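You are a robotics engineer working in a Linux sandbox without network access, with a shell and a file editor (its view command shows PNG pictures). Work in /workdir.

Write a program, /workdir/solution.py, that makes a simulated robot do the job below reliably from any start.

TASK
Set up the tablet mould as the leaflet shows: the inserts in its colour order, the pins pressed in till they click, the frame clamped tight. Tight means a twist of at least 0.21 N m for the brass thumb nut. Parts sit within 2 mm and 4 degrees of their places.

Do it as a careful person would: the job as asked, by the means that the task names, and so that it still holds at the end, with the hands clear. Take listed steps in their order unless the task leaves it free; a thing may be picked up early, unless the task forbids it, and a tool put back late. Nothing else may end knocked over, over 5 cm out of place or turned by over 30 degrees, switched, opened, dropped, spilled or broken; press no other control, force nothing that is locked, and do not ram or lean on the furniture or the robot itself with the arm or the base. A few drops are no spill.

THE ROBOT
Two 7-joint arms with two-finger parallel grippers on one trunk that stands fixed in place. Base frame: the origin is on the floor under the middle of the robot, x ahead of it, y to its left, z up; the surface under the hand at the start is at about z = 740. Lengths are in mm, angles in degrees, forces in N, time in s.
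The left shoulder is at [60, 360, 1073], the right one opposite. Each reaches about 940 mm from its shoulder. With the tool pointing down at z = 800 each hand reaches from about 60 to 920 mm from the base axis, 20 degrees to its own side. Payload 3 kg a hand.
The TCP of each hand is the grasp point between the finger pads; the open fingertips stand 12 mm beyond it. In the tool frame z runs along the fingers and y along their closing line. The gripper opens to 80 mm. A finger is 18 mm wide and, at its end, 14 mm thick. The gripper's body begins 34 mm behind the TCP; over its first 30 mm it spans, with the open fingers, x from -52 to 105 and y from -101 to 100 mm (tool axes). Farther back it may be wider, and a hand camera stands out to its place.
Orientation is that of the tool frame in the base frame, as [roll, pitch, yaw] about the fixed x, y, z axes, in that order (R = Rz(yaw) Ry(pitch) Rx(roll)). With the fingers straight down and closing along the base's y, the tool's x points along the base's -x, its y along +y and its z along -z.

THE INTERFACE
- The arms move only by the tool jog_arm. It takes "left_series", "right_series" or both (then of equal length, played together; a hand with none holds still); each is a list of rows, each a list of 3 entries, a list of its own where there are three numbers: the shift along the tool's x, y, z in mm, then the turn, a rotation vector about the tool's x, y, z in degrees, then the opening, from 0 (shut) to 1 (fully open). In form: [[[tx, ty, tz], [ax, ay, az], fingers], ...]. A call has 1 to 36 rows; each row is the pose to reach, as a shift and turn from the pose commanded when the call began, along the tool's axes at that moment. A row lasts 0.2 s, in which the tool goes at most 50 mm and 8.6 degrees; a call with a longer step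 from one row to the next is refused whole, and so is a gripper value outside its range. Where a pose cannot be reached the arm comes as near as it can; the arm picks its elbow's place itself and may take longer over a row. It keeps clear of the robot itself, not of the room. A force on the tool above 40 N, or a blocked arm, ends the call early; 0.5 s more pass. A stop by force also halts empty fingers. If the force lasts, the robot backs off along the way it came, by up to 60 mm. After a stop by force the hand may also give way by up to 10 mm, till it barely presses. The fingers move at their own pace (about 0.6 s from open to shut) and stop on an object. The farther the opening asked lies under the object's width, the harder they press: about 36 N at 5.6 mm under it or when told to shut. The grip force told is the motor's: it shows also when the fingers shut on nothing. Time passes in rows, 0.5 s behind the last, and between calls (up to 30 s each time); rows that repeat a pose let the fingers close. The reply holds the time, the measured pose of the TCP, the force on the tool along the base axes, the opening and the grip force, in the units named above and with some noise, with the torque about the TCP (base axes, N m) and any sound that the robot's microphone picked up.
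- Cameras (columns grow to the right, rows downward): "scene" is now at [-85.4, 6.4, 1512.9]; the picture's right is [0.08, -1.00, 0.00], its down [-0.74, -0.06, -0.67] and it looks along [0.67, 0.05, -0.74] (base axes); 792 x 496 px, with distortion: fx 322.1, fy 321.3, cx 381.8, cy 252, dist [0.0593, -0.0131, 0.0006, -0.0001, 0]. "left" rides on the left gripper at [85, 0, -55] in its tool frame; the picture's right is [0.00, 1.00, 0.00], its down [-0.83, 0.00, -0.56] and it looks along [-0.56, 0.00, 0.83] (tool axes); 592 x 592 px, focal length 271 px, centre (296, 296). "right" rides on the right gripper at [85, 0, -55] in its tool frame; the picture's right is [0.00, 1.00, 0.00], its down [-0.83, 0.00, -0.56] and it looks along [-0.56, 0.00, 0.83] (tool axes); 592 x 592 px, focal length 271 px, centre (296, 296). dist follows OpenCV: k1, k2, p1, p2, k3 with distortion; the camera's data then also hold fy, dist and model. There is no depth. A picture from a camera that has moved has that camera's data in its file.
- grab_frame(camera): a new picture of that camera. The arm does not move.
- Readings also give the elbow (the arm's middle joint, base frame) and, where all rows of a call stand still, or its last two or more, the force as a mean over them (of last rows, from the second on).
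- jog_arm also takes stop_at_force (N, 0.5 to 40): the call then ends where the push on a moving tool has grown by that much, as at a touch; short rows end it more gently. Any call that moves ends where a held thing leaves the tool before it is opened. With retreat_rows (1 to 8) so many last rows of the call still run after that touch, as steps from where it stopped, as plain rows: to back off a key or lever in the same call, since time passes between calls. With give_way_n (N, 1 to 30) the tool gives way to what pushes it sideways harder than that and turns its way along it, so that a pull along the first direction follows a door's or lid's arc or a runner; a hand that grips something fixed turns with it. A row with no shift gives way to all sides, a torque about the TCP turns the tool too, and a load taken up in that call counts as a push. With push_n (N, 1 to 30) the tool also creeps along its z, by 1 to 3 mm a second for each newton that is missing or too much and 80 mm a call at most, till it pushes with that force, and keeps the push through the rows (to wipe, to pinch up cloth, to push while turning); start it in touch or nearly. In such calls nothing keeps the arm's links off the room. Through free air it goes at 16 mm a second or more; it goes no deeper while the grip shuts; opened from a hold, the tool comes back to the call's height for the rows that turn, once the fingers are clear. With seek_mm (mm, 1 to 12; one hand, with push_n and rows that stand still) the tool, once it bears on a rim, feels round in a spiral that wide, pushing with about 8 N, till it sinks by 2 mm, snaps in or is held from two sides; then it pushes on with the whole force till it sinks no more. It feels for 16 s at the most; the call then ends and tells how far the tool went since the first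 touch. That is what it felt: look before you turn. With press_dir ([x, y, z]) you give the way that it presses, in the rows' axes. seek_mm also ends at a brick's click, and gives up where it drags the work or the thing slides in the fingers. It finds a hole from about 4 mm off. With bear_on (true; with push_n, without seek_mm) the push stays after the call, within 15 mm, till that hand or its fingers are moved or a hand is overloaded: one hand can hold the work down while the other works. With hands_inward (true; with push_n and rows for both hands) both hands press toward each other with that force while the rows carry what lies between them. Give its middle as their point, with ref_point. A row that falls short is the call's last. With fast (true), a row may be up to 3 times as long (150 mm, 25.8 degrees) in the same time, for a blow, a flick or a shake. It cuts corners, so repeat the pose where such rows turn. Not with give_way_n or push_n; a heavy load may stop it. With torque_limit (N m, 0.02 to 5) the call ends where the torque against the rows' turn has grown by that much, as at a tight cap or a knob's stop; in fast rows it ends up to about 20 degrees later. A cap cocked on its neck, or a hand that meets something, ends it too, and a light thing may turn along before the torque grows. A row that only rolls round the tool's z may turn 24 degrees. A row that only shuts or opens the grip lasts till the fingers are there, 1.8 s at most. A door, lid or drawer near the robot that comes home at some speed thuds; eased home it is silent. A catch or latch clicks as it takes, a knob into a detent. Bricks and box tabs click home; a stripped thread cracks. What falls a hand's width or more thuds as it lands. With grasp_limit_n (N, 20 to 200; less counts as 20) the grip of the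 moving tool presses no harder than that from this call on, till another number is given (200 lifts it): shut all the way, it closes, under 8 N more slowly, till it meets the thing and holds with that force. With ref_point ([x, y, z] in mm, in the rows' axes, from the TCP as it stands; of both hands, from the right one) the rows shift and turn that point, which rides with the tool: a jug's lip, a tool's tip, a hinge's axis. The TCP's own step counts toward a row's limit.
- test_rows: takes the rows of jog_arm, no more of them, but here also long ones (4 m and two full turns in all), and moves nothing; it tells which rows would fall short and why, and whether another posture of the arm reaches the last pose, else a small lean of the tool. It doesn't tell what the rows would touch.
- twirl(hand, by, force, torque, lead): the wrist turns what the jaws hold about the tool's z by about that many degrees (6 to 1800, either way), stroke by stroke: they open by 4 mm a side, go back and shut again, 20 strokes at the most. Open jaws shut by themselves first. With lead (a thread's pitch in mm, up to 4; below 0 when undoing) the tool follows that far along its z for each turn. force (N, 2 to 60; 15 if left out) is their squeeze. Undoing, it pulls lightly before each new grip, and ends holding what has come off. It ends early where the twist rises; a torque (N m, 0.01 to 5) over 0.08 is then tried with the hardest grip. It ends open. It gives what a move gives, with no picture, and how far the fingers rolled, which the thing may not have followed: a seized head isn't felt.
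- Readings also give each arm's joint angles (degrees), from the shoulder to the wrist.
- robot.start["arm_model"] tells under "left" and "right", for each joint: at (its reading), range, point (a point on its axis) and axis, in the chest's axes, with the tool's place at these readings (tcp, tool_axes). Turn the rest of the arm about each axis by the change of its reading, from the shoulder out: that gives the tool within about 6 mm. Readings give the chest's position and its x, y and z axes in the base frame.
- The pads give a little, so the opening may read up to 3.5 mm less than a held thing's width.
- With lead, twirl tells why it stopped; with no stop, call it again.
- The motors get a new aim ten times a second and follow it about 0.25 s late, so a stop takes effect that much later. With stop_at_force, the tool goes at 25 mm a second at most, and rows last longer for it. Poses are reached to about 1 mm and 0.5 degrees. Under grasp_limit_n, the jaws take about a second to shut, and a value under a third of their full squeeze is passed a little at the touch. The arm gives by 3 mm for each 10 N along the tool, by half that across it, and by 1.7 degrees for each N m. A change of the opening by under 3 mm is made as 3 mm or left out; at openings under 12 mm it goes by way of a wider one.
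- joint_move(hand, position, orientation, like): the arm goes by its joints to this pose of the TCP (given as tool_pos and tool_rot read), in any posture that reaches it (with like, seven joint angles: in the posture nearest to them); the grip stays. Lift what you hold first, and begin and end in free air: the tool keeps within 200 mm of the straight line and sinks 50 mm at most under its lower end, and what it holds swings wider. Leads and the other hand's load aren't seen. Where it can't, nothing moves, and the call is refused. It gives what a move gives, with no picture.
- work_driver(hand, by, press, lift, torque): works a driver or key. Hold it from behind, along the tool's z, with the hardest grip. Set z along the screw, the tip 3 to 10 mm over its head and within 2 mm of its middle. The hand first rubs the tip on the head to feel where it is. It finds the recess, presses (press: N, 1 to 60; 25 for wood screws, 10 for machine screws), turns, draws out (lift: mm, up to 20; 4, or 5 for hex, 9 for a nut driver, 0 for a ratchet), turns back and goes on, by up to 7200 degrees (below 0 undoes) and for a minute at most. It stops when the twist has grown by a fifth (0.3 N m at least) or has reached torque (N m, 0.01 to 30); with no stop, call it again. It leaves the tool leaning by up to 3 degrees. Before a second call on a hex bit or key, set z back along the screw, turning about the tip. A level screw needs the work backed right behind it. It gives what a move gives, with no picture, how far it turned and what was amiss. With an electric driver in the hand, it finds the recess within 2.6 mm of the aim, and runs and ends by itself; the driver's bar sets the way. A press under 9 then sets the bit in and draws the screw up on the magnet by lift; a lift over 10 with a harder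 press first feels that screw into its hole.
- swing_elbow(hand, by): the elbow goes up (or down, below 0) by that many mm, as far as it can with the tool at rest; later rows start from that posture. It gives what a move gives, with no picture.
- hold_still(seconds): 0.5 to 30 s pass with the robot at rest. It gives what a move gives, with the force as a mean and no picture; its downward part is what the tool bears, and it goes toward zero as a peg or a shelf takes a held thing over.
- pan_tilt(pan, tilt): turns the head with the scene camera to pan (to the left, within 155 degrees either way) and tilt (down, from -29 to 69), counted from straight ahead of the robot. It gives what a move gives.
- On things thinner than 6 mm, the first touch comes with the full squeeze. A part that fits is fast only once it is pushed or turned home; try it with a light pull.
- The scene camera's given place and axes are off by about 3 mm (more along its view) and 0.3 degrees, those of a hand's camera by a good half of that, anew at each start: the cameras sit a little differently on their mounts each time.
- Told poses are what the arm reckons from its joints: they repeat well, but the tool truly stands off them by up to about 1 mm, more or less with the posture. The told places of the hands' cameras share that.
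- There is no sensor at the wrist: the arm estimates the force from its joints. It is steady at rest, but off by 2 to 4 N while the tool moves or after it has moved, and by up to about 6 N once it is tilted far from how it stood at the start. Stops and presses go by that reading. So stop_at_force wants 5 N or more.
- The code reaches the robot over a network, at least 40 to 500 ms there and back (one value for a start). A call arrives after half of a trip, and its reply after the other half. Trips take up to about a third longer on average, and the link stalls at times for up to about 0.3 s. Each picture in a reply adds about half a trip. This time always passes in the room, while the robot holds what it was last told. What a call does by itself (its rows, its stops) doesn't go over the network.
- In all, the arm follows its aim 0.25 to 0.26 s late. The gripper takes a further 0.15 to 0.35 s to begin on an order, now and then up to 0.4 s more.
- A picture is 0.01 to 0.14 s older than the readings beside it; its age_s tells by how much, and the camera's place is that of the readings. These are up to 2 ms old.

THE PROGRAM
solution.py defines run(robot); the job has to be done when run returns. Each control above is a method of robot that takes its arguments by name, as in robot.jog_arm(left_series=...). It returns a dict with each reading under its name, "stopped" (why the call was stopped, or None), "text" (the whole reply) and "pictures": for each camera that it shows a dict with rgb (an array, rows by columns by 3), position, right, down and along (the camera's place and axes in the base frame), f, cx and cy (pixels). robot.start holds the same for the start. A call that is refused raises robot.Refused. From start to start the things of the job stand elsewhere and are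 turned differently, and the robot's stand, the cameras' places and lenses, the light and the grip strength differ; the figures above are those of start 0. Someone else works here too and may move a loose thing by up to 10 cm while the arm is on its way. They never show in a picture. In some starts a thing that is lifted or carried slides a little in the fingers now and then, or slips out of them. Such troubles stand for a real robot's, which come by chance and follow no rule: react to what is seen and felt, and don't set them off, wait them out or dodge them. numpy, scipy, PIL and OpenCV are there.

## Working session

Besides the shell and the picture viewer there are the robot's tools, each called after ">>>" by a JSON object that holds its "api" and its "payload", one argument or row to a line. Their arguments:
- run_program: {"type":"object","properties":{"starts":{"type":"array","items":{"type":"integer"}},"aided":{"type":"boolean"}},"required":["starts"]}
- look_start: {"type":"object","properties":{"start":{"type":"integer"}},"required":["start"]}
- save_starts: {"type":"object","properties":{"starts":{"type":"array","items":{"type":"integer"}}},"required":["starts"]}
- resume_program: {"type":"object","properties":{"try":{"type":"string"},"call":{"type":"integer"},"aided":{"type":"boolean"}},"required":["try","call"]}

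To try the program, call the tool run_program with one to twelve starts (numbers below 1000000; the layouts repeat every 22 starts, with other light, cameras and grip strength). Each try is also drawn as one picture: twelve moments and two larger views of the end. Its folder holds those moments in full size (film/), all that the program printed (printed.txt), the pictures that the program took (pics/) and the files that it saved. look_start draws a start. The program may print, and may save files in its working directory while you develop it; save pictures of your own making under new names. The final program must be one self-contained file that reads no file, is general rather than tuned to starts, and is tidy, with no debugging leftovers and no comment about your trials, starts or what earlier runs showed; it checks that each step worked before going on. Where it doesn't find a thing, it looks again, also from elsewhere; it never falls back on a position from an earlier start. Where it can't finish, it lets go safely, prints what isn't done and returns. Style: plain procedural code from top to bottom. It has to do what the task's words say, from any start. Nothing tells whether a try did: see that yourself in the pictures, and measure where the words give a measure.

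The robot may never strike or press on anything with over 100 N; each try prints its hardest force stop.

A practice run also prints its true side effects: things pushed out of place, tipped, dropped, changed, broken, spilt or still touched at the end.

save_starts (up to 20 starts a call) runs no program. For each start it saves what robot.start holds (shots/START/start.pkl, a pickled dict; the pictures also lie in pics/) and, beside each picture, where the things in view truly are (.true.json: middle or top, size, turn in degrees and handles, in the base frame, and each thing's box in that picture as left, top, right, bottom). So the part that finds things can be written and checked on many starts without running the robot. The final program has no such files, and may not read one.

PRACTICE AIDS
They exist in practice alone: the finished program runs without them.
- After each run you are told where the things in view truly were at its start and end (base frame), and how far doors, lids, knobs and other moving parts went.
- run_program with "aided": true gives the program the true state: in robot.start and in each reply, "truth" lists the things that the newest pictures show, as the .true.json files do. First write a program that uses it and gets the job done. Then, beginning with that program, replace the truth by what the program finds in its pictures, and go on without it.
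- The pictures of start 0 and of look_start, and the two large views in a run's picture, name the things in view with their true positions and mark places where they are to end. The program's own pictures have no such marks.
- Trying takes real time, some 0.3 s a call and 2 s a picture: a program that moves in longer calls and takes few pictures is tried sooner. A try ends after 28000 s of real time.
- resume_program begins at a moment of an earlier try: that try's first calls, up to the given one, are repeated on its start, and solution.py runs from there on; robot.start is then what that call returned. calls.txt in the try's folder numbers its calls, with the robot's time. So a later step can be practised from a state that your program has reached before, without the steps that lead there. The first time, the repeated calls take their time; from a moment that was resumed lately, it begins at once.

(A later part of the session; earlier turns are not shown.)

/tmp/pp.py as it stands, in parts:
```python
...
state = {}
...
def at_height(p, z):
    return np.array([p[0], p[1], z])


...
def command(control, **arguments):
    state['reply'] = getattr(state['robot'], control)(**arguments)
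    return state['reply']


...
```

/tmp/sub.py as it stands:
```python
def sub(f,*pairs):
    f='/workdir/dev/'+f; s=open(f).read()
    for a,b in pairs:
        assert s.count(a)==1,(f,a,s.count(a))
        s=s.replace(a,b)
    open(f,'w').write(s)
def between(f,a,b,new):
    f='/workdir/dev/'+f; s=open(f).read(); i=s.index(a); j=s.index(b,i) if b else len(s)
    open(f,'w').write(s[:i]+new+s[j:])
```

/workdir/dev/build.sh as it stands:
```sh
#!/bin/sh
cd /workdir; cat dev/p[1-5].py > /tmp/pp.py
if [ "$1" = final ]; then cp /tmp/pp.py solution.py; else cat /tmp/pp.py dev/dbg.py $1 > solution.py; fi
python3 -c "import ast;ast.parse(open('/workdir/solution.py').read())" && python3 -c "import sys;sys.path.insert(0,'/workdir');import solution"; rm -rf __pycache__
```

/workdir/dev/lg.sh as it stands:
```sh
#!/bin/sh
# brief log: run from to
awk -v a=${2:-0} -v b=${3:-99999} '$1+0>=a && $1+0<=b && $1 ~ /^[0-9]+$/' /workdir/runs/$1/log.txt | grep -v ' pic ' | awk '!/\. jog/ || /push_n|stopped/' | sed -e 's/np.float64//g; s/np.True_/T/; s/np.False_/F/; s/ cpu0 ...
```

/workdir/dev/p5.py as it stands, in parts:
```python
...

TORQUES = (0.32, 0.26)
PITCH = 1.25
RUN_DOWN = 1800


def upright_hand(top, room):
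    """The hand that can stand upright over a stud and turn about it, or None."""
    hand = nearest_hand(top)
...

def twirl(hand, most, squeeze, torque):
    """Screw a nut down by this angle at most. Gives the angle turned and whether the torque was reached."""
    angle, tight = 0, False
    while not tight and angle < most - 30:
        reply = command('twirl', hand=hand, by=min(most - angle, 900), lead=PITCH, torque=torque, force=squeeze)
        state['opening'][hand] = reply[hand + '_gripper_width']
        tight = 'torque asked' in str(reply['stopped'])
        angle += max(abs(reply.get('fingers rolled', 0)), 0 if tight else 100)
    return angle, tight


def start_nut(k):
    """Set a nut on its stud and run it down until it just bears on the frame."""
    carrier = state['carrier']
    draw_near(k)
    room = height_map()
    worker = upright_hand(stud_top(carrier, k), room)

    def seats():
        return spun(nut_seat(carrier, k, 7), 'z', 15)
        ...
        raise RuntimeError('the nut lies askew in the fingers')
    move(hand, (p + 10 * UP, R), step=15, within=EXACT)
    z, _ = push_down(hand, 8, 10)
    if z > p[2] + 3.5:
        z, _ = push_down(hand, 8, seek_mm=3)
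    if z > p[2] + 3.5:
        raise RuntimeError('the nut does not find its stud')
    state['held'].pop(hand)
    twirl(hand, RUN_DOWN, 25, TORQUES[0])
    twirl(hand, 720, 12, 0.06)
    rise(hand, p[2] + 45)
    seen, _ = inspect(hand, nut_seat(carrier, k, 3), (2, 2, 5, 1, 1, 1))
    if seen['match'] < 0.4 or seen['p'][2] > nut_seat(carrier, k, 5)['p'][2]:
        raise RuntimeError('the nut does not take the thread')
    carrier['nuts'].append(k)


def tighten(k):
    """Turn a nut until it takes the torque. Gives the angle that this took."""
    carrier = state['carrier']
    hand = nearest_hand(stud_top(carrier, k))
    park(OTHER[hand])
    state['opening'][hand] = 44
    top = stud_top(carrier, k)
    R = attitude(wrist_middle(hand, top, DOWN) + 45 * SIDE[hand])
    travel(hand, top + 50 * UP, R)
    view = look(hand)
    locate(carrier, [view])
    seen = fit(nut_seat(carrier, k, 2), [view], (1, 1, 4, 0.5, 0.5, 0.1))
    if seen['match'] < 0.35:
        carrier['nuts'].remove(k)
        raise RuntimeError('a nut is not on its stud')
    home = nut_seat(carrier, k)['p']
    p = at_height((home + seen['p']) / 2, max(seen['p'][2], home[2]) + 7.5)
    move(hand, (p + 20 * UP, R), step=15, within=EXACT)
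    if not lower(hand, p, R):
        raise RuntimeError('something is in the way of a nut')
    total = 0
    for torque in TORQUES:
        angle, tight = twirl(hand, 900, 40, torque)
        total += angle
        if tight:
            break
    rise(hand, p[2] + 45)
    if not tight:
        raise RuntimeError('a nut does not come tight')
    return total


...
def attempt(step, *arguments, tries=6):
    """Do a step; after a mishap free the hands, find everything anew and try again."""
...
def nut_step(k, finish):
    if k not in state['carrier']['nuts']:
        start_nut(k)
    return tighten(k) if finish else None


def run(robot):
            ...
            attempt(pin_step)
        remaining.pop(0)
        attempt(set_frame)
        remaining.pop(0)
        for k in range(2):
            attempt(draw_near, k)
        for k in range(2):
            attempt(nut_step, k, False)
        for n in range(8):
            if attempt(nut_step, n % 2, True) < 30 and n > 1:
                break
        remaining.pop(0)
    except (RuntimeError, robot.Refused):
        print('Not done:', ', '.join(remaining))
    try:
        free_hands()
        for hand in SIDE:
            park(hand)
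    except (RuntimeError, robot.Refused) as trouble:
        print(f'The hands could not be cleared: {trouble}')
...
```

```bash
cd /workdir; python3 - <<'E'
exec(open('/tmp/sub.py').read())
between('p5.py','def twirl(','def start_nut','''def twirl(hand, most, squeeze, torque, stops=1):
    """Screw a nut down by this angle at most; tells whether the torque was reached so many times."""
    angle = 0
    while stops and angle < most - 30:
        reply = command('twirl', hand=hand, by=min(most - angle, 900), lead=PITCH, torque=torque, force=squeeze)
        state['opening'][hand] = reply[hand + '_gripper_width']
        reached = 'torque asked' in str(reply['stopped'])
        stops -= reached
        angle += max(abs(reply.get('fingers rolled', 0)), 0 if reached else 60)
    return not stops


''')
sub('p5.py',("TORQUES = (0.32, 0.26)\nPITCH = 1.25\nRUN_DOWN = 1800\n","""PITCH = 1.25
# Greatest angle, squeeze and torque; a tight nut has to take 0.21 N m.
RUN_DOWN = (1800, 25, 0.32)
SNUG = (520, 12, 0.06)
TIGHT = ((360, 40, 0.32), (900, 40, 0.26))
"""),
("""    twirl(hand, RUN_DOWN, 25, TORQUES[0])
    twirl(hand, 720, 12, 0.06)
""","""    twirl(hand, *RUN_DOWN)
    twirl(hand, *SNUG, stops=4)
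"""),
('"""Turn a nut until it takes the torque. Gives the angle that this took."""','"""Turn a nut until it takes the torque."""'),
("p = at_height((home + seen['p']) / 2, max(seen['p'][2], home[2]) + 7.5)","p = at_height((home + seen['p']) / 2, home[2] + 8)"),
("""    total = 0
    for torque in TORQUES:
        angle, tight = twirl(hand, 900, 40, torque)
        total += angle
        if tight:
            break
""","""    tight = any(twirl(hand, *stage) for stage in TIGHT)
"""),
("""come tight')
    return total
""","""come tight')
"""),
("    return tighten(k) if finish else None\n","    if finish:\n        tighten(k)\n"),
("""        for n in range(8):
            if attempt(nut_step, n % 2, True) < 30 and n > 1:
                break
""","""        for k in (0, 1, 0, 1):
            attempt(nut_step, k, True)
"""))
E
dev/build.sh /tmp/x3.py
```

```text
(no output)
```

>>> {"api": "run_program", "payload": {
  "starts": [22,33,34,35,36,41,52,29],
  "aided": true
}}

```text
start 22: the program ran to its end; ended at 1551 s after 535 calls; force stops 0; side effects: none; picture: runs/025_start22/film.png
truly, at the start (base frame, mm): aluminium mould carrier middle [674.0, 8.0, 767.0], turned -90.0 degrees; arched mould insert middle [687.0, 247.0, 749.0], turned 22.0 degrees; pointed mould insert middle [536.0, 347.0, 749.0], turned 179.0 degrees; oval mould insert middle [593.0, 233.0, 749.0], turned -86.0 degrees; oblong mould insert middle [740.0, 347.0, 749.0], turned -116.0 degrees; clamp frame middle [565.0, -5.0, 745.0], turned -90.0 degrees; core pin middle [488.0, 34.0, 746.0], turned 17.0 degrees; core pin middle [836.0, -213.0, 746.0], turned 60.0 degrees; core pin middle [685.0, -368.0, 746.0], turned -90.0 degrees; core pin middle [509.0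, -49.0, 751.0], turned -161.0 degrees; brass thumb nut middle [755.0, -269.0, 748.0], turned 48.0 degrees; brass thumb nut middle [780.0, -98.0, 748.0], turned 117.0 degrees; pin block middle [570.0, -285.0, 750.0], turned -90.0 degrees; wax macaron middle [580.0, -445.0, 750.0], turned -90.0 degrees; wax heart middle [681.0, -450.0, 749.0], turned -78.0 degrees; pink gift box inner wall middle [650.0, -524.0, 741.0], turned to 0.0 degrees (shut 90.0, open 0.0)
truly, at the end (base frame, mm): aluminium mould carrier middle [673.0, 7.0, 767.0], turned -89.0 degrees; arched mould insert middle [672.0, 109.0, 763.0], turned -90.0 degrees; pointed mould insert middle [673.0, 42.0, 763.0], turned -90.0 degrees; oval mould insert middle [674.0, -26.0, 763.0], turned -90.0 degrees; oblong mould insert middle [674.0, -95.0, 763.0], turned -90.0 degrees; clamp frame middle [672.0, 7.0, 777.0], turned -89.0 degrees; core pin middle [692.0, -95.0, 772.0], turned 147.0 degrees; core pin middle [691.0, -27.0, 772.0], turned -115.0 degrees; core pin middle [690.0, 109.0, 773.0], turned -48.0 degrees; core pin middle [691.0, 41.0, 772.0], turned -60.0 degrees; brass thumb nut middle [672.0, 158.0, 790.0], turned -22.0 degrees; brass thumb nut middle [675.0, -144.0, 790.0], turned 167.0 degrees; pink gift box right front ear middle [554.0, -568.0, 741.0], turned to -0.0 degrees (shut 90.0, open 0.0); wax macaron middle [580.0, -445.0, 750.0], turned -90.0 degrees; pink gift box right side middle [554.0, -648.0, 741.0], turned to 0.0 degrees (shut 90.0, open 0.0); pink gift box inner wall middle [650.0, -524.0, 741.0], turned to 0.0 degrees (shut 90.0, open 0.0)
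truly, parts that move: pink gift box inner wall turns from 90 (shut) to 0 (open) degrees: 0 at the start, 0 to 0 on the way, 0 at the end; pink gift box right front ear turns from 90 (shut) to 0 (open) degrees: -0 at the start, -0 to -0 on the way, -0 at the end; pink gift box right side turns from 90 (shut) to 0 (open) degrees: 0 at the start, 0 to 0 on the way, 0 at the end
The mould is set up: pink, blue, green, purple
t 1550.3 calls 519 pics 101

start 33: the program ran to its end; ended at 1499 s after 645 calls; force stops 0; side effects: none; picture: runs/025_start33/film.png
truly, at the start (base frame, mm): aluminium mould carrier middle [700.0, 136.0, 767.0], turned -91.0 degrees; arched mould insert middle [695.0, 420.0, 749.0], turned -97.0 degrees; pointed mould insert middle [559.0, 436.0, 749.0], turned 82.0 degrees; oval mould insert middle [783.0, 373.0, 749.0], turned -178.0 degrees; oblong mould insert middle [810.0, 497.0, 749.0], turned -24.0 degrees; clamp frame middle [554.0, 173.0, 745.0], turned 79.0 degrees; core pin middle [682.0, -215.0, 746.0], turned 92.0 degrees; core pin middle [604.0, -8.0, 746.0], turned -157.0 degrees; core pin middle [803.0, -149.0, 746.0], turned -64.0 degrees; core pin middle [610.0, -189.0, 746.0], turned 102.0 degrees; brass thumb nut middle [665.0, -118.0, 748.0], turned -152.0 degrees; brass thumb nut middle [792.0, -211.0, 748.0], turned 92.0 degrees; wax heart middle [681.0, -300.0, 749.0], turned -78.0 degrees; wax macaron middle [580.0, -295.0, 750.0], turned -90.0 degrees; pink gift box inner wall middle [650.0, -374.0, 741.0], turned to 0.0 degrees (shut 90.0, open 0.0); pink gift box wall top middle [650.0, -397.0, 741.0], turned to -0.0 degrees (shut 90.0, open 0.0)
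truly, at the end (base frame, mm): aluminium mould carrier middle [699.0, 136.0, 767.0], turned -91.0 degrees; arched mould insert middle [701.0, 238.0, 763.0], turned -91.0 degrees; pointed mould insert middle [700.0, 170.0, 763.0], turned -91.0 degrees; oval mould insert middle [698.0, 102.0, 763.0], turned -92.0 degrees; oblong mould insert middle [696.0, 34.0, 763.0], turned -92.0 degrees; clamp frame middle [698.0, 136.0, 777.0], turned 89.0 degrees; core pin middle [719.0, 237.0, 772.0], turned -42.0 degrees; core pin middle [714.0, 34.0, 772.0], turned 79.0 degrees; core pin middle [718.0, 169.0, 772.0], turned -57.0 degrees; core pin middle [716.0, 102.0, 772.0], turned -75.0 degrees; brass thumb nut middle [695.0, -15.0, 790.0], turned -101.0 degrees; brass thumb nut middle [702.0, 287.0, 790.0], turned 56.0 degrees; pink gift box right side middle [554.0, -498.0, 741.0], turned to 0.0 degrees (shut 90.0, open 0.0); pink gift box right back ear middle [554.0, -576.0, 741.0], turned to 0.0 degrees (shut 90.0, open 0.0); pink gift box right front ear middle [554.0, -418.0, 741.0], turned to -0.0 degrees (shut 90.0, open 0.0); pink gift box right lid wing middle [564.0, -653.0, 741.0], turned to 0.0 degrees (shut 90.0, open 0.0)
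truly, parts that move: pink gift box inner wall turns from 90 (shut) to 0 (open) degrees: 0 at the start, 0 to 0 on the way, 0 at the end; pink gift box wall top turns from 90 (shut) to 0 (open) degrees: -0 at the start, -0 to -0 on the way, -0 at the end; pink gift box right front ear turns from 90 (shut) to 0 (open) degrees: -0 at the start, -0 to -0 on the way, -0 at the end; pink gift box right side turns from 90 (shut) to 0 (open) degrees: 0 at the start, 0 to 0 on the way, 0 at the end; pink gift box right back ear turns from 90 (shut) to 0 (open) degrees: 0 at the start, 0 to 0 on the way, 0 at the end; pink gift box right lid wing turns from 90 (shut) to 0 (open) degrees: 0 at the start, 0 to 0 on the way, 0 at the end; pink gift box left front ear turns from 90 (shut) to 0 (open) degrees: -0 at the start, -0 to -0 on the way, -0 at the end; pink gift box front wall turns from 90 (shut) to 0 (open) degrees: -0 at the start, -0 to -0 on the way, -0 at the end
Trouble: there is no way to take the red pin
Trouble: the red pin has turned in the fingers
Trouble: the fingers missed the brass nut
The mould is set up: pink, blue, green, purple
t 1498.5 calls 625 pics 126

start 34: the program ran to its end; ended at 660 s after 376 calls; force stops 0; side effects: none; picture: runs/025_start34/film.png
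truly, at the start (base frame, mm): aluminium mould carrier middle [625.0, 139.0, 767.0], turned -90.0 degrees; arched mould insert middle [713.0, 409.0, 749.0], turned 3.0 degrees; pointed mould insert middle [615.0, 388.0, 749.0], turned 53.0 degrees; oval mould insert middle [498.0, 435.0, 749.0], turned -162.0 degrees; oblong mould insert middle [795.0, 473.0, 749.0], turned -90.0 degrees; clamp frame middle [499.0, 164.0, 745.0], turned -89.0 degrees; core pin middle [737.0, -203.0, 746.0], turned -98.0 degrees; core pin middle [728.0, 209.0, 746.0], turned -168.0 degrees; core pin middle [612.0, -114.0, 746.0], turned -85.0 degrees; core pin middle [492.0, -228.0, 746.0], turned 21.0 degrees; brass thumb nut middle [732.0, -54.0, 748.0], turned -86.0 degrees; brass thumb nut middle [455.0, -168.0, 748.0], turned -116.0 degrees; wax macaron middle [530.0, -295.0, 750.0], turned -90.0 degrees; pin block middle [520.0, -135.0, 750.0], turned -90.0 degrees; wax heart middle [631.0, -300.0, 749.0], turned -78.0 degrees; pink gift box inner wall middle [600.0, -374.0, 741.0], turned to 0.0 degrees (shut 90.0, open 0.0)
truly, at the end (base frame, mm): aluminium mould carrier middle [626.0, 139.0, 767.0], turned -90.0 degrees; arched mould insert middle [627.0, 242.0, 763.0], turned -91.0 degrees; pointed mould insert middle [626.0, 174.0, 763.0], turned -91.0 degrees; oval mould insert middle [625.0, 105.0, 763.0], turned -91.0 degrees; oblong mould insert middle [625.0, 37.0, 763.0], turned -90.0 degrees; clamp frame middle [499.0, 164.0, 745.0], turned -89.0 degrees; core pin middle [643.0, 173.0, 772.0], turned -66.0 degrees; core pin middle [728.0, 209.0, 746.0], turned -168.0 degrees; core pin middle [644.0, 241.0, 772.0], turned -27.0 degrees; core pin middle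 [643.0, 37.0, 772.0], turned 71.0 degrees; brass thumb nut middle [732.0, -54.0, 748.0], turned -86.0 degrees; brass thumb nut middle [455.0, -168.0, 748.0], turned -116.0 degrees; pink gift box right side middle [504.0, -498.0, 741.0], turned to 0.0 degrees (shut 90.0, open 0.0); pink gift box right back ear middle [504.0, -576.0, 741.0], turned to 0.0 degrees (shut 90.0, open 0.0); pink gift box right front ear middle [504.0, -418.0, 741.0], turned to -0.0 degrees (shut 90.0, open 0.0); pink gift box right lid wing middle [514.0, -653.0, 741.0], turned to 0.0 degrees (shut 90.0, open 0.0)
truly, parts that move: pink gift box inner wall turns from 90 (shut) to 0 (open) degrees: 0 at the start, 0 to 0 on the way, 0 at the end; pink gift box right front ear turns from 90 (shut) to 0 (open) degrees: -0 at the start, -0 to -0 on the way, -0 at the end; pink gift box wall top turns from 90 (shut) to 0 (open) degrees: -0 at the start, -0 to -0 on the way, -0 at the end; pink gift box right side turns from 90 (shut) to 0 (open) degrees: 0 at the start, 0 to 0 on the way, 0 at the end; pink gift box right back ear turns from 90 (shut) to 0 (open) degrees: 0 at the start, 0 to 0 on the way, 0 at the end; pink gift box right lid wing turns from 90 (shut) to 0 (open) degrees: 0 at the start, 0 to 0 on the way, 0 at the end; pink gift box left front ear turns from 90 (shut) to 0 (open) degrees: -0 at the start, -0 to -0 on the way, -0 at the end; pink gift box front wall turns from 90 (shut) to 0 (open) degrees: -0 at the start, -0 to -0 on the way, -0 at the end
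Trouble: there is no way to take the red pin
Trouble: there is no way to take the red pin
Trouble: there is no way to take the red pin
Trouble: there is no way to take the red pin
Trouble: there is no way to take the red pin
Trouble: there is no way to take the red pin
Not done: the pins, the frame, the nuts
t 660.3 calls 376 pics 94

start 35: the program ran to its end; ended at 1252 s after 794 calls; force stops 1, the hardest at 40 N; side effects: none; picture: runs/025_start35/film.png
truly, at the start (base frame, mm): aluminium mould carrier middle [809.0, 148.0, 767.0], turned -90.0 degrees; arched mould insert middle [774.0, 378.0, 749.0], turned -156.0 degrees; pointed mould insert middle [661.0, 485.0, 749.0], turned 126.0 degrees; oval mould insert middle [638.0, 377.0, 749.0], turned 22.0 degrees; oblong mould insert middle [771.0, 476.0, 749.0], turned -92.0 degrees; clamp frame middle [689.0, 141.0, 745.0], turned -90.0 degrees; core pin middle [732.0, -166.0, 746.0], turned -84.0 degrees; core pin middle [728.0, -243.0, 746.0], turned 124.0 degrees; core pin middle [608.0, 89.0, 746.0], turned 116.0 degrees; core pin middle [766.0, -91.0, 746.0], turned 158.0 degrees; brass thumb nut middle [902.0, -117.0, 748.0], turned -97.0 degrees; brass thumb nut middle [834.0, -168.0, 748.0], turned 160.0 degrees; pin block middle [670.0, -135.0, 750.0], turned -90.0 degrees; wax macaron middle [680.0, -295.0, 750.0], turned -90.0 degrees; wax heart middle [781.0, -300.0, 749.0], turned -78.0 degrees; pink gift box inner wall middle [750.0, -374.0, 741.0], turned to 0.0 degrees (shut 90.0, open 0.0)
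truly, at the end (base frame, mm): aluminium mould carrier middle [809.0, 148.0, 767.0], turned -90.0 degrees; arched mould insert middle [808.0, 250.0, 763.0], turned -90.0 degrees; pointed mould insert middle [809.0, 182.0, 763.0], turned -90.0 degrees; oval mould insert middle [810.0, 114.0, 763.0], turned -90.0 degrees; oblong mould insert middle [810.0, 46.0, 763.0], turned -90.0 degrees; clamp frame middle [689.0, 141.0, 745.0], turned -90.0 degrees; core pin middle [826.0, 250.0, 772.0], turned -38.0 degrees; core pin middle [827.0, 182.0, 772.0], turned 109.0 degrees; core pin middle [804.0, 183.0, 765.0], turned -119.0 degrees; core pin middle [827.0, 114.0, 772.0], turned -148.0 degrees; brass thumb nut middle [902.0, -117.0, 748.0], turned -97.0 degrees; brass thumb nut middle [834.0, -168.0, 748.0], turned 160.0 degrees; pink gift box right side middle [654.0, -498.0, 741.0], turned to 0.0 degrees (shut 90.0, open 0.0); pink gift box right back ear middle [654.0, -576.0, 741.0], turned to 0.0 degrees (shut 90.0, open 0.0); pink gift box right front ear middle [654.0, -418.0, 741.0], turned to -0.0 degrees (shut 90.0, open 0.0); pink gift box right lid wing middle [664.0, -653.0, 741.0], turned to 0.0 degrees (shut 90.0, open 0.0)
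truly, parts that move: pink gift box inner wall turns from 90 (shut) to 0 (open) degrees: 0 at the start, 0 to 0 on the way, 0 at the end; pink gift box right front ear turns from 90 (shut) to 0 (open) degrees: -0 at the start, -0 to -0 on the way, -0 at the end; pink gift box right side turns from 90 (shut) to 0 (open) degrees: 0 at the start, 0 to 0 on the way, 0 at the end; pink gift box right back ear turns from 90 (shut) to 0 (open) degrees: 0 at the start, 0 to 0 on the way, 0 at the end; pink gift box right lid wing turns from 90 (shut) to 0 (open) degrees: 0 at the start, 0 to 0 on the way, 0 at the end
Trouble: the left hand was stopped: stopped in row 13 (left hand): the held thing left the tool; the commanded pose is now the measured one
Trouble: no useful grip on the pink insert was found
Trouble: a pin does not stand in its hole
Trouble: the pin does not find its hole
Trouble: a pin does not stand in its hole
Trouble: there is no way to take the red pin
Trouble: the red pin is not to be seen
Trouble: the red pin is not to be seen
Trouble: the red pin is not to be seen
Trouble: the red pin is not to be seen
Trouble: the red pin is not to be seen
Not done: the pins, the frame, the nuts
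t 1251.7 calls 794 pics 175

start 36: the program ran to its end; ended at 1282 s after 497 calls; force stops 0; side effects: none; picture: runs/025_start36/film.png
truly, at the start (base frame, mm): aluminium mould carrier middle [692.0, 136.0, 767.0], turned -90.0 degrees; arched mould insert middle [582.0, 458.0, 749.0], turned -132.0 degrees; pointed mould insert middle [477.0, 438.0, 749.0], turned 78.0 degrees; oval mould insert middle [543.0, 306.0, 749.0], turned -177.0 degrees; oblong mould insert middle [712.0, 405.0, 749.0], turned -141.0 degrees; clamp frame middle [494.0, 83.0, 745.0], turned -90.0 degrees; core pin middle [589.0, 3.0, 746.0], turned 146.0 degrees; core pin middle [752.0, -133.0, 746.0], turned -76.0 degrees; core pin middle [600.0, -201.0, 746.0], turned -163.0 degrees; core pin middle [453.0, -232.0, 746.0], turned -80.0 degrees; brass thumb nut middle [681.0, -204.0, 748.0], turned -7.0 degrees; brass thumb nut middle [626.0, -85.0, 748.0], turned 40.0 degrees; pin block middle [520.0, -185.0, 750.0], turned -90.0 degrees; wax macaron middle [530.0, -345.0, 750.0], turned -90.0 degrees; wax heart middle [631.0, -350.0, 749.0], turned -78.0 degrees; pink gift box inner wall middle [600.0, -424.0, 741.0], turned to 0.0 degrees (shut 90.0, open 0.0)
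truly, at the end (base frame, mm): aluminium mould carrier middle [692.0, 136.0, 767.0], turned -90.0 degrees; arched mould insert middle [692.0, 239.0, 763.0], turned -90.0 degrees; pointed mould insert middle [692.0, 171.0, 763.0], turned -90.0 degrees; oval mould insert middle [692.0, 103.0, 763.0], turned -90.0 degrees; oblong mould insert middle [692.0, 35.0, 763.0], turned -90.0 degrees; clamp frame middle [691.0, 136.0, 777.0], turned -90.0 degrees; core pin middle [710.0, 102.0, 772.0], turned 69.0 degrees; core pin middle [710.0, 170.0, 772.0], turned -72.0 degrees; core pin middle [709.0, 238.0, 772.0], turned -61.0 degrees; core pin middle [710.0, 34.0, 772.0], turned 76.0 degrees; brass thumb nut middle [693.0, -15.0, 790.0], turned 0.0 degrees; brass thumb nut middle [691.0, 287.0, 790.0], turned -93.0 degrees; pink gift box right front ear middle [504.0, -468.0, 741.0], turned to -0.0 degrees (shut 90.0, open 0.0); pink gift box right side middle [504.0, -548.0, 741.0], turned to 0.0 degrees (shut 90.0, open 0.0); pink gift box right back ear middle [504.0, -626.0, 741.0], turned to 0.0 degrees (shut 90.0, open 0.0); wax macaron middle [530.0, -345.0, 750.0], turned -90.0 degrees
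truly, parts that move: pink gift box inner wall turns from 90 (shut) to 0 (open) degrees: 0 at the start, 0 to 0 on the way, 0 at the end; pink gift box right front ear turns from 90 (shut) to 0 (open) degrees: -0 at the start, -0 to -0 on the way, -0 at the end; pink gift box wall top turns from 90 (shut) to 0 (open) degrees: -0 at the start, -0 to -0 on the way, -0 at the end; pink gift box right side turns from 90 (shut) to 0 (open) degrees: 0 at the start, 0 to 0 on the way, 0 at the end; pink gift box right back ear turns from 90 (shut) to 0 (open) degrees: 0 at the start, 0 to 0 on the way, 0 at the end
The mould is set up: pink, blue, green, purple
t 1282.0 calls 475 pics 94

start 41: the program ran to its end; ended at 1373 s after 558 calls; force stops 0; side effects: none; picture: runs/025_start41/film.png
truly, at the start (base frame, mm): aluminium mould carrier middle [640.0, 95.0, 767.0], turned -90.0 degrees; arched mould insert middle [728.0, 355.0, 749.0], turned 132.0 degrees; pointed mould insert middle [494.0, 451.0, 749.0], turned -176.0 degrees; oval mould insert middle [595.0, 389.0, 749.0], turned 106.0 degrees; oblong mould insert middle [784.0, 454.0, 749.0], turned -110.0 degrees; clamp frame middle [526.0, 100.0, 745.0], turned -91.0 degrees; core pin middle [724.0, -182.0, 746.0], turned -93.0 degrees; core pin middle [728.0, 198.0, 746.0], turned 71.0 degrees; core pin middle [653.0, -134.0, 746.0], turned 88.0 degrees; core pin middle [597.0, -236.0, 746.0], turned -118.0 degrees; brass thumb nut middle [778.0, -105.0, 748.0], turned 116.0 degrees; brass thumb nut middle [746.0, 2.0, 748.0], turned 102.0 degrees; pin block middle [520.0, -185.0, 750.0], turned -90.0 degrees; wax macaron middle [530.0, -345.0, 750.0], turned -90.0 degrees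; wax heart middle [631.0, -350.0, 749.0], turned -78.0 degrees; pink gift box inner wall middle [600.0, -424.0, 741.0], turned to 0.0 degrees (shut 90.0, open 0.0)
truly, at the end (base frame, mm): aluminium mould carrier middle [637.0, 95.0, 767.0], turned -90.0 degrees; arched mould insert middle [636.0, 197.0, 763.0], turned -90.0 degrees; pointed mould insert middle [637.0, 129.0, 763.0], turned -90.0 degrees; oval mould insert middle [637.0, 61.0, 763.0], turned -90.0 degrees; oblong mould insert middle [638.0, -7.0, 763.0], turned -90.0 degrees; clamp frame middle [636.0, 95.0, 777.0], turned -90.0 degrees; core pin middle [655.0, 61.0, 772.0], turned -59.0 degrees; core pin middle [656.0, -7.0, 772.0], turned 14.0 degrees; core pin middle [655.0, 129.0, 772.0], turned -50.0 degrees; core pin middle [654.0, 197.0, 772.0], turned -53.0 degrees; brass thumb nut middle [636.0, 246.0, 790.0], turned 121.0 degrees; brass thumb nut middle [638.0, -56.0, 790.0], turned 132.0 degrees; pink gift box right front ear middle [504.0, -468.0, 741.0], turned to -0.0 degrees (shut 90.0, open 0.0); pink gift box right side middle [504.0, -548.0, 741.0], turned to 0.0 degrees (shut 90.0, open 0.0); pink gift box right back ear middle [504.0, -626.0, 741.0], turned to 0.0 degrees (shut 90.0, open 0.0); wax macaron middle [530.0, -345.0, 750.0], turned -90.0 degrees
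truly, parts that move: pink gift box inner wall turns from 90 (shut) to 0 (open) degrees: 0 at the start, 0 to 0 on the way, 0 at the end; pink gift box right front ear turns from 90 (shut) to 0 (open) degrees: -0 at the start, -0 to -0 on the way, -0 at the end; pink gift box wall top turns from 90 (shut) to 0 (open) degrees: -0 at the start, -0 to -0 on the way, -0 at the end; pink gift box right side turns from 90 (shut) to 0 (open) degrees: 0 at the start, 0 to 0 on the way, 0 at the end; pink gift box right back ear turns from 90 (shut) to 0 (open) degrees: 0 at the start, 0 to 0 on the way, 0 at the end
Trouble: the brass nut has moved
The mould is set up: pink, blue, green, purple
t 1373.1 calls 538 pics 107

start 52: the program ran to its end; ended at 1512 s after 565 calls; force stops 0; side effects: none; picture: runs/025_start52/film.png
truly, at the start (base frame, mm): aluminium mould carrier middle [712.0, 156.0, 767.0], turned -90.0 degrees; arched mould insert middle [703.0, 402.0, 749.0], turned 150.0 degrees; pointed mould insert middle [559.0, 504.0, 749.0], turned -149.0 degrees; oval mould insert middle [591.0, 388.0, 749.0], turned 138.0 degrees; oblong mould insert middle [739.0, 494.0, 749.0], turned -82.0 degrees; clamp frame middle [553.0, 129.0, 745.0], turned -87.0 degrees; core pin middle [516.0, -86.0, 746.0], turned -148.0 degrees; core pin middle [552.0, -241.0, 746.0], turned 14.0 degrees; core pin middle [579.0, -227.0, 746.0], turned -136.0 degrees; core pin middle [658.0, -113.0, 746.0], turned -165.0 degrees; brass thumb nut middle [847.0, -41.0, 748.0], turned 43.0 degrees; brass thumb nut middle [676.0, -184.0, 748.0], turned 99.0 degrees; pin block middle [570.0, -135.0, 750.0], turned -90.0 degrees; wax macaron middle [580.0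, -295.0, 750.0], turned -90.0 degrees; wax heart middle [681.0, -300.0, 749.0], turned -78.0 degrees; tablet mould leaflet middle [911.0, 237.0, 873.0], turned -94.0 degrees
truly, at the end (base frame, mm): aluminium mould carrier middle [710.0, 156.0, 767.0], turned -90.0 degrees; arched mould insert middle [710.0, 259.0, 763.0], turned -90.0 degrees; pointed mould insert middle [710.0, 191.0, 763.0], turned -90.0 degrees; oval mould insert middle [710.0, 123.0, 763.0], turned -90.0 degrees; oblong mould insert middle [710.0, 55.0, 763.0], turned -90.0 degrees; clamp frame middle [710.0, 157.0, 777.0], turned -90.0 degrees; core pin middle [728.0, 54.0, 772.0], turned 59.0 degrees; core pin middle [728.0, 190.0, 773.0], turned -43.0 degrees; core pin middle [728.0, 122.0, 772.0], turned -28.0 degrees; core pin middle [728.0, 258.0, 772.0], turned -46.0 degrees; brass thumb nut middle [710.0, 5.0, 790.0], turned 62.0 degrees; brass thumb nut middle [710.0, 307.0, 790.0], turned -9.0 degrees; pink gift box right side middle [554.0, -498.0, 741.0], turned to 0.0 degrees (shut 90.0, open 0.0); pink gift box right back ear middle [554.0, -576.0, 741.0], turned to 0.0 degrees (shut 90.0, open 0.0); pink gift box right front ear middle [554.0, -418.0, 741.0], turned to -0.0 degrees (shut 90.0, open 0.0); pink gift box right lid wing middle [564.0, -653.0, 741.0], turned to 0.0 degrees (shut 90.0, open 0.0)
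truly, parts that move: pink gift box right front ear turns from 90 (shut) to 0 (open) degrees: -0 at the start, -0 to -0 on the way, -0 at the end; pink gift box right side turns from 90 (shut) to 0 (open) degrees: 0 at the start, 0 to 0 on the way, 0 at the end; pink gift box inner wall turns from 90 (shut) to 0 (open) degrees: 0 at the start, 0 to 0 on the way, 0 at the end; pink gift box right back ear turns from 90 (shut) to 0 (open) degrees: 0 at the start, 0 to 0 on the way, 0 at the end; pink gift box right lid wing turns from 90 (shut) to 0 (open) degrees: 0 at the start, 0 to 0 on the way, 0 at the end
The mould is set up: pink, blue, green, purple
t 1511.8 calls 545 pics 104

start 29: the program ran to its end; ended at 1470 s after 580 calls; force stops 0; side effects: none; picture: runs/025_start29/film.png
truly, at the start (base frame, mm): aluminium mould carrier middle [805.0, 145.0, 767.0], turned 100.0 degrees; arched mould insert middle [761.0, 455.0, 749.0], turned -98.0 degrees; pointed mould insert middle [660.0, 447.0, 749.0], turned -138.0 degrees; oval mould insert middle [670.0, 355.0, 749.0], turned 87.0 degrees; oblong mould insert middle [915.0, 390.0, 749.0], turned 73.0 degrees; clamp frame middle [665.0, 95.0, 745.0], turned -90.0 degrees; core pin middle [593.0, -53.0, 746.0], turned -168.0 degrees; core pin middle [674.0, 69.0, 751.0], turned -14.0 degrees; core pin middle [752.0, -223.0, 746.0], turned -12.0 degrees; core pin middle [643.0, 48.0, 752.0], turned -74.0 degrees; brass thumb nut middle [921.0, -197.0, 748.0], turned 29.0 degrees; brass thumb nut middle [830.0, -70.0, 748.0], turned 93.0 degrees; pin block middle [670.0, -185.0, 750.0], turned -90.0 degrees; wax macaron middle [680.0, -345.0, 750.0], turned -90.0 degrees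; wax heart middle [781.0, -350.0, 749.0], turned -78.0 degrees; pink gift box right front ear middle [654.0, -469.0, 741.0], turned to -0.0 degrees (shut 90.0, open 0.0)
truly, at the end (base frame, mm): aluminium mould carrier middle [770.0, 139.0, 767.0], turned 87.0 degrees; arched mould insert middle [766.0, 36.0, 763.0], turned 87.0 degrees; pointed mould insert middle [769.0, 104.0, 763.0], turned 87.0 degrees; oval mould insert middle [772.0, 172.0, 763.0], turned 87.0 degrees; oblong mould insert middle [775.0, 241.0, 763.0], turned 87.0 degrees; clamp frame middle [770.0, 138.0, 777.0], turned -93.0 degrees; core pin middle [757.0, 242.0, 772.0], turned -73.0 degrees; core pin middle [747.0, 38.0, 772.0], turned 18.0 degrees; core pin middle [754.0, 174.0, 772.0], turned -54.0 degrees; core pin middle [751.0, 106.0, 772.0], turned 62.0 degrees; brass thumb nut middle [778.0, 290.0, 790.0], turned 1.0 degrees; brass thumb nut middle [763.0, -12.0, 790.0], turned 82.0 degrees; pink gift box right front ear middle [654.0, -469.0, 741.0], turned to -0.0 degrees (shut 90.0, open 0.0); pink gift box right side middle [654.0, -548.0, 741.0], turned to 0.0 degrees (shut 90.0, open 0.0); wax macaron middle [680.0, -345.0, 750.0], turned -90.0 degrees; pink gift box right lid wing middle [664.0, -703.0, 741.0], turned to 0.0 degrees (shut 90.0, open 0.0)
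truly, parts that move: pink gift box right front ear turns from 90 (shut) to 0 (open) degrees: -0 at the start, -0 to -0 on the way, -0 at the end; pink gift box right side turns from 90 (shut) to 0 (open) degrees: 0 at the start, 0 to 0 on the way, 0 at the end; pink gift box right back ear turns from 90 (shut) to 0 (open) degrees: 0 at the start, 0 to 0 on the way, 0 at the end; pink gift box inner wall turns from 90 (shut) to 0 (open) degrees: 0 at the start, 0 to 0 on the way, 0 at the end; pink gift box right lid wing turns from 90 (shut) to 0 (open) degrees: 0 at the start, 0 to 0 on the way, 0 at the end; pink gift box wall top turns from 90 (shut) to 0 (open) degrees: -0 at the start, -0 to -0 on the way, -0 at the end; pink gift box left front ear turns from 90 (shut) to 0 (open) degrees: -0 at the start, -0 to -0 on the way, -0 at the end
The mould is set up: pink, blue, green, purple
t 1470.2 calls 558 pics 106
```

```bash
cd /workdir; for s in 22 33 36 41 52 29; do echo == $s; grep -h -E "\. twi" runs/025_start$s/log.txt | sed -E "s/.*twi (.) 0 .*'torque': ([0-9.]+).*rolled': ([0-9.-]+), 'strokes': ([0-9]+)\}(.{0,4}).*/\1\2:\3\5/; s/ the/*/; s/  Tz//; s/\.0//g; s/0\.32/H/; s/0\.26/M/; s/06:/s:/" | tr '\n' ' '; echo; python3 - $s <<'E'
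import sys,re
out=[]
for l in open(f'/workdir/runs/025_start{sys.argv[1]}/log.txt'):
    m=re.search(r'TORQUE (start )?(\d) (-30 ([\d.]+) )?\[([-\d.]+)',l)
    if m:
        y=float(m[5])
        if m[1]: out.append(f'| nut{m[2]}'); y0=y
        else: out.append(f'{m[4]}:{(y-y0+180)%360-180:.0f}')
print('   ',*out)
E
done
```

```text
== 22
lH:900 lH:900 ls:362* ls:42* ls:2* ls:49* rH:900 rH:900 rs:0* rs:1* rs:0* rs:1* lH:2* rH:313* lH:1* rH:1* 
    | nut1 0.1:5 0.15:35 | nut0 0.1:0 0.15:0 0.2:0 0.25:0 0.4:0
== 33
lH:900 lH:900 ls:369* ls:2* ls:2* ls:53* rH:900 rH:900 rs:2* rs:2* rs:1* rs:2* lH:11* rH:322* lH:11* rH:23* 
    | nut1 0.1:0 0.15:1 0.2:11 0.25:40 | nut0 0.1:0 0.15:1 0.2:1 0.25:1 0.4:1
== 36
lH:900 lH:900 ls:85* ls:122* ls:85* ls:145* rH:900 rH:900 rs:176* rs:64* rs:64* rs:20* lH:108* rH:69* lH:225* rH:22* 
    | nut1 0.1:2 0.15:2 0.2:4 0.25:6 0.4:35 | nut0 0.1:1 0.15:1 0.2:4 0.25:6 0.4:35
== 41
lH:900 lH:900 ls:200* ls:174* ls:2* ls:2* rH:900 rH:900 rs:192* rs:13* rs:91* rs:2* lH:15* rH:107* lH:11* rH:2* 
    | nut1 0.1:2 0.15:4 0.2:5 0.25:9 0.4:38 | nut0 0.1:7 0.15:8 0.2:10 0.25:39
== 52
lH:900 lH:900 ls:306* ls:214 lH:900 lH:900 ls:173* ls:194* ls:11* ls:0* lH:21* lH:63* lH:2* lH:360 lM:1* 
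    | nut1 0.1:0 0.15:0 0.2:4 0.25:9 0.4:38 | nut0 0.1:1 0.15:3 0.2:4 0.25:34
== 29
rH:900 rH:900 rs:145* rs:3* rs:20* rs:192* lH:900 lH:900 ls:260* ls:29* ls:9* ls:3* rH:11* lH:63* rH:123* lH:22* 
    | nut1 0.1:0 0.15:0 0.2:5 0.25:7 0.4:36 | nut0 0.1:1 0.15:3 0.2:4 0.25:5 0.4:34
```

```bash
cd /workdir; W=150 dev/lg.sh 025_start35 0 175 | grep -v -E "locate|test_rows|joi" | head -100
```

```text
 0 0.0 survey ((0, 0, 0),)
 15 23.8 = find_carrier carrier[808.3 147.4 751. ] h0 s0 m0.97 ERR[-0.7 -0.6 0. ] dy0.4 tilt0 cpu1.0
 15 23.8 = survey {'left': array([-1.2, 1.3, 0.9]), 'right': array([ 0.4, -0.4, 1.5])}
 17 26.6 = read_order ('pink', 'blue', 'green', 'purple')
 19 28.5 = read_order ('pink', 'blue', 'green', 'purple')
 19 28.5 set_insert (0, 'pink')
 19 28.5 close_look ('left', 'insert[774.9 375.7 748.9] h114 s-0 m0.96 ERR[ 0.9 -2.3 -0.1] dy0.0 tilt0')
 25 34.3 = cavity_lead 0.56
 25 34.3 = hole_lead -0.79
 25 34.3 = close_look insert[774.3 376.6 749.4] h-66 s-0 m0.97 ERR[ 0.3 -1.4 0.4] dy-0.4 tilt0
 26 34.3 = choose left [774.3 376.6 760.4] cost 0.8 st [-0. -0. 9.] op 68 tilt 0 yaw -66 direct
 26 34.3 take 
 33 44.8 line_up 
 35 47.8 . jog l 13 [808.7 250.3 825.4] y0.5 t0.2 F [-0.1 -1.1 -2. ] w 4.8  13 (left hand): the held thing left the tool
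 35 47.8 !! line_up RuntimeError('the left hand was stopped:  13 (left hand): the held thing left the tool
 35 47.8 !! set_insert RuntimeError('the left hand was stopped:  13 (left hand): the held thing left the tool
 35 47.8 free_hands 
 38 51.0 survey ((40, -50, 12),)
 46 60.6 = survey {'left': array([-1.2, 1.3, 0.9]), 'right': array([ 0.4, -0.4, 1.5])}
 46 60.6 set_insert (0, 'pink')
 47 69.1 press_on 
 51 75.1 . jog l 14 [808.2 250.4 790.4] y0.4 t0.2 F [ 0.2 -1.3 -0.6] w 40.0 {'push_n': 18}  3 (left hand): the force on the tool passed its limit at 4
 52 76.5 = press_on ((6.399999999999977), '')
 52 76.5 press_on 
 55 81.7 . jog l 14 [809.1 248.9 787.4] y0.9 t1.6 F [-11.3 0.7 28.1] w 40.3 {'push_n': 28} 
 57 83.9 = press_on ((3.3999999999999773), '')
 63 88.5 = inspect insert[808.2 255.7 767.1] h-2 s-2 m0.87 ERR[ 0.2 -2.3 -1.9] dy1.6 tilt9
 63 88.5 close_look ('left', 'insert[809.1 256. 768.4] h-4 s-4 m0.86 ERR[ 1.1 -2. -0.6] dy0.1 tilt9')
 69 93.2 = cavity_lead 0.65
 69 93.2 = hole_lead 0.45
 69 93.2 = close_look insert[808.1 256.6 769.3] h-3 s-5 m0.98 T9 ERR[ 0.1 -1.4 0.3] dy0.9 tilt9
 70 93.2 = choose left [809.2 255.1 781.2] cost 32.1 st [-0. -0. 9.] op 80 tilt 5 yaw -93 RELAY
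 70 93.2 take 
 77 104.5 lay_down 
 83 113.8 close_look ('left', 'insert[770. 380. 749.1] h0 s-0 m0.94 ERR[-38. 122. -19.9] dy4.2 tilt9')
 89 121.5 = cavity_lead 0.60
 89 121.5 = hole_lead 0.80
 89 121.5 = close_look insert[770.3 379. 749.1] h0 s0 m0.98 ERR[ 0.3 -1. 0.1] dy0.2 tilt0
 90 121.5 = choose left [770.3 379. 760.1] cost 25.4 st [ 0. -0. 9.] op 68 tilt 0 yaw 0 RELAY
 90 121.5 take 
 97 132.0 lay_down 
 103 140.0 close_look ('left', 'insert[770. 380. 749.6] h0 s-1 m0.97 ERR[0. 0. 0.6] dy0.2 tilt0')
 109 145.1 = cavity_lead 0.58
 109 145.1 = hole_lead 0.78
 109 145.1 = close_look insert[770.1 379.5 749.3] h0 s0 m0.98 ERR[ 0.1 -1.5 0.3] dy0.2 tilt0
 110 145.1 = choose left [770.1 379.5 760.3] cost 25.4 st [ 0. -0. 9.] op 68 tilt 0 yaw 0 RELAY
 110 145.1 take 
 117 155.8 lay_down 
 123 163.5 close_look ('left', 'insert[770. 380. 749.6] h0 s1 m0.99 ERR[ 0. -1. 0.6] dy0.1 tilt0')
 129 168.7 = cavity_lead 0.58
 129 168.7 = hole_lead 0.76
 129 168.7 = close_look insert[770.2 380.4 749.2] h0 s0 m0.98 ERR[ 0.2 -0.6 0.2] dy0.1 tilt0
 130 168.7 = choose left [770.2 380.4 760.2] cost 25.4 st [ 0. -0. 9.] op 68 tilt 0 yaw 0 RELAY
 130 168.7 take 
 138 180.2 lay_down 
 144 188.1 close_look ('left', 'insert[770. 380. 749.6] h-0 s1 m0.97 ERR[ 0. -1. 0.6] dy-0.1 tilt0')
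 150 193.2 = cavity_lead 0.60
 150 193.2 = hole_lead 0.79
 150 193.2 = close_look insert[770.2 379.9 749.2] h0 s0 m0.98 ERR[ 0.2 -1.1 0.2] dy0.1 tilt0
 151 193.2 = choose left [770.2 379.9 760.2] cost 25.4 st [-0. -0. 9.] op 68 tilt 0 yaw 0 RELAY
 151 193.2 take 
 160 206.1 lay_down 
 166 214.2 close_look ('left', 'insert[770. 380. 749.5] h0 s1 m0.97 ERR[ 0. -1. 0.5] dy0.2 tilt0')
 172 219.2 = cavity_lead 0.59
 172 219.2 = hole_lead 0.79
 172 219.2 = close_look insert[770.9 379.2 749.1] h-0 s0 m0.98 ERR[ 0.9 -0.8 0.1] dy-0.0 tilt0
 173 219.2 = choose left [770.9 379.2 760.1] cost 25.4 st [-0. 0. 9.] op 68 tilt 0 yaw -0 RELAY
 173 219.2 take 
```

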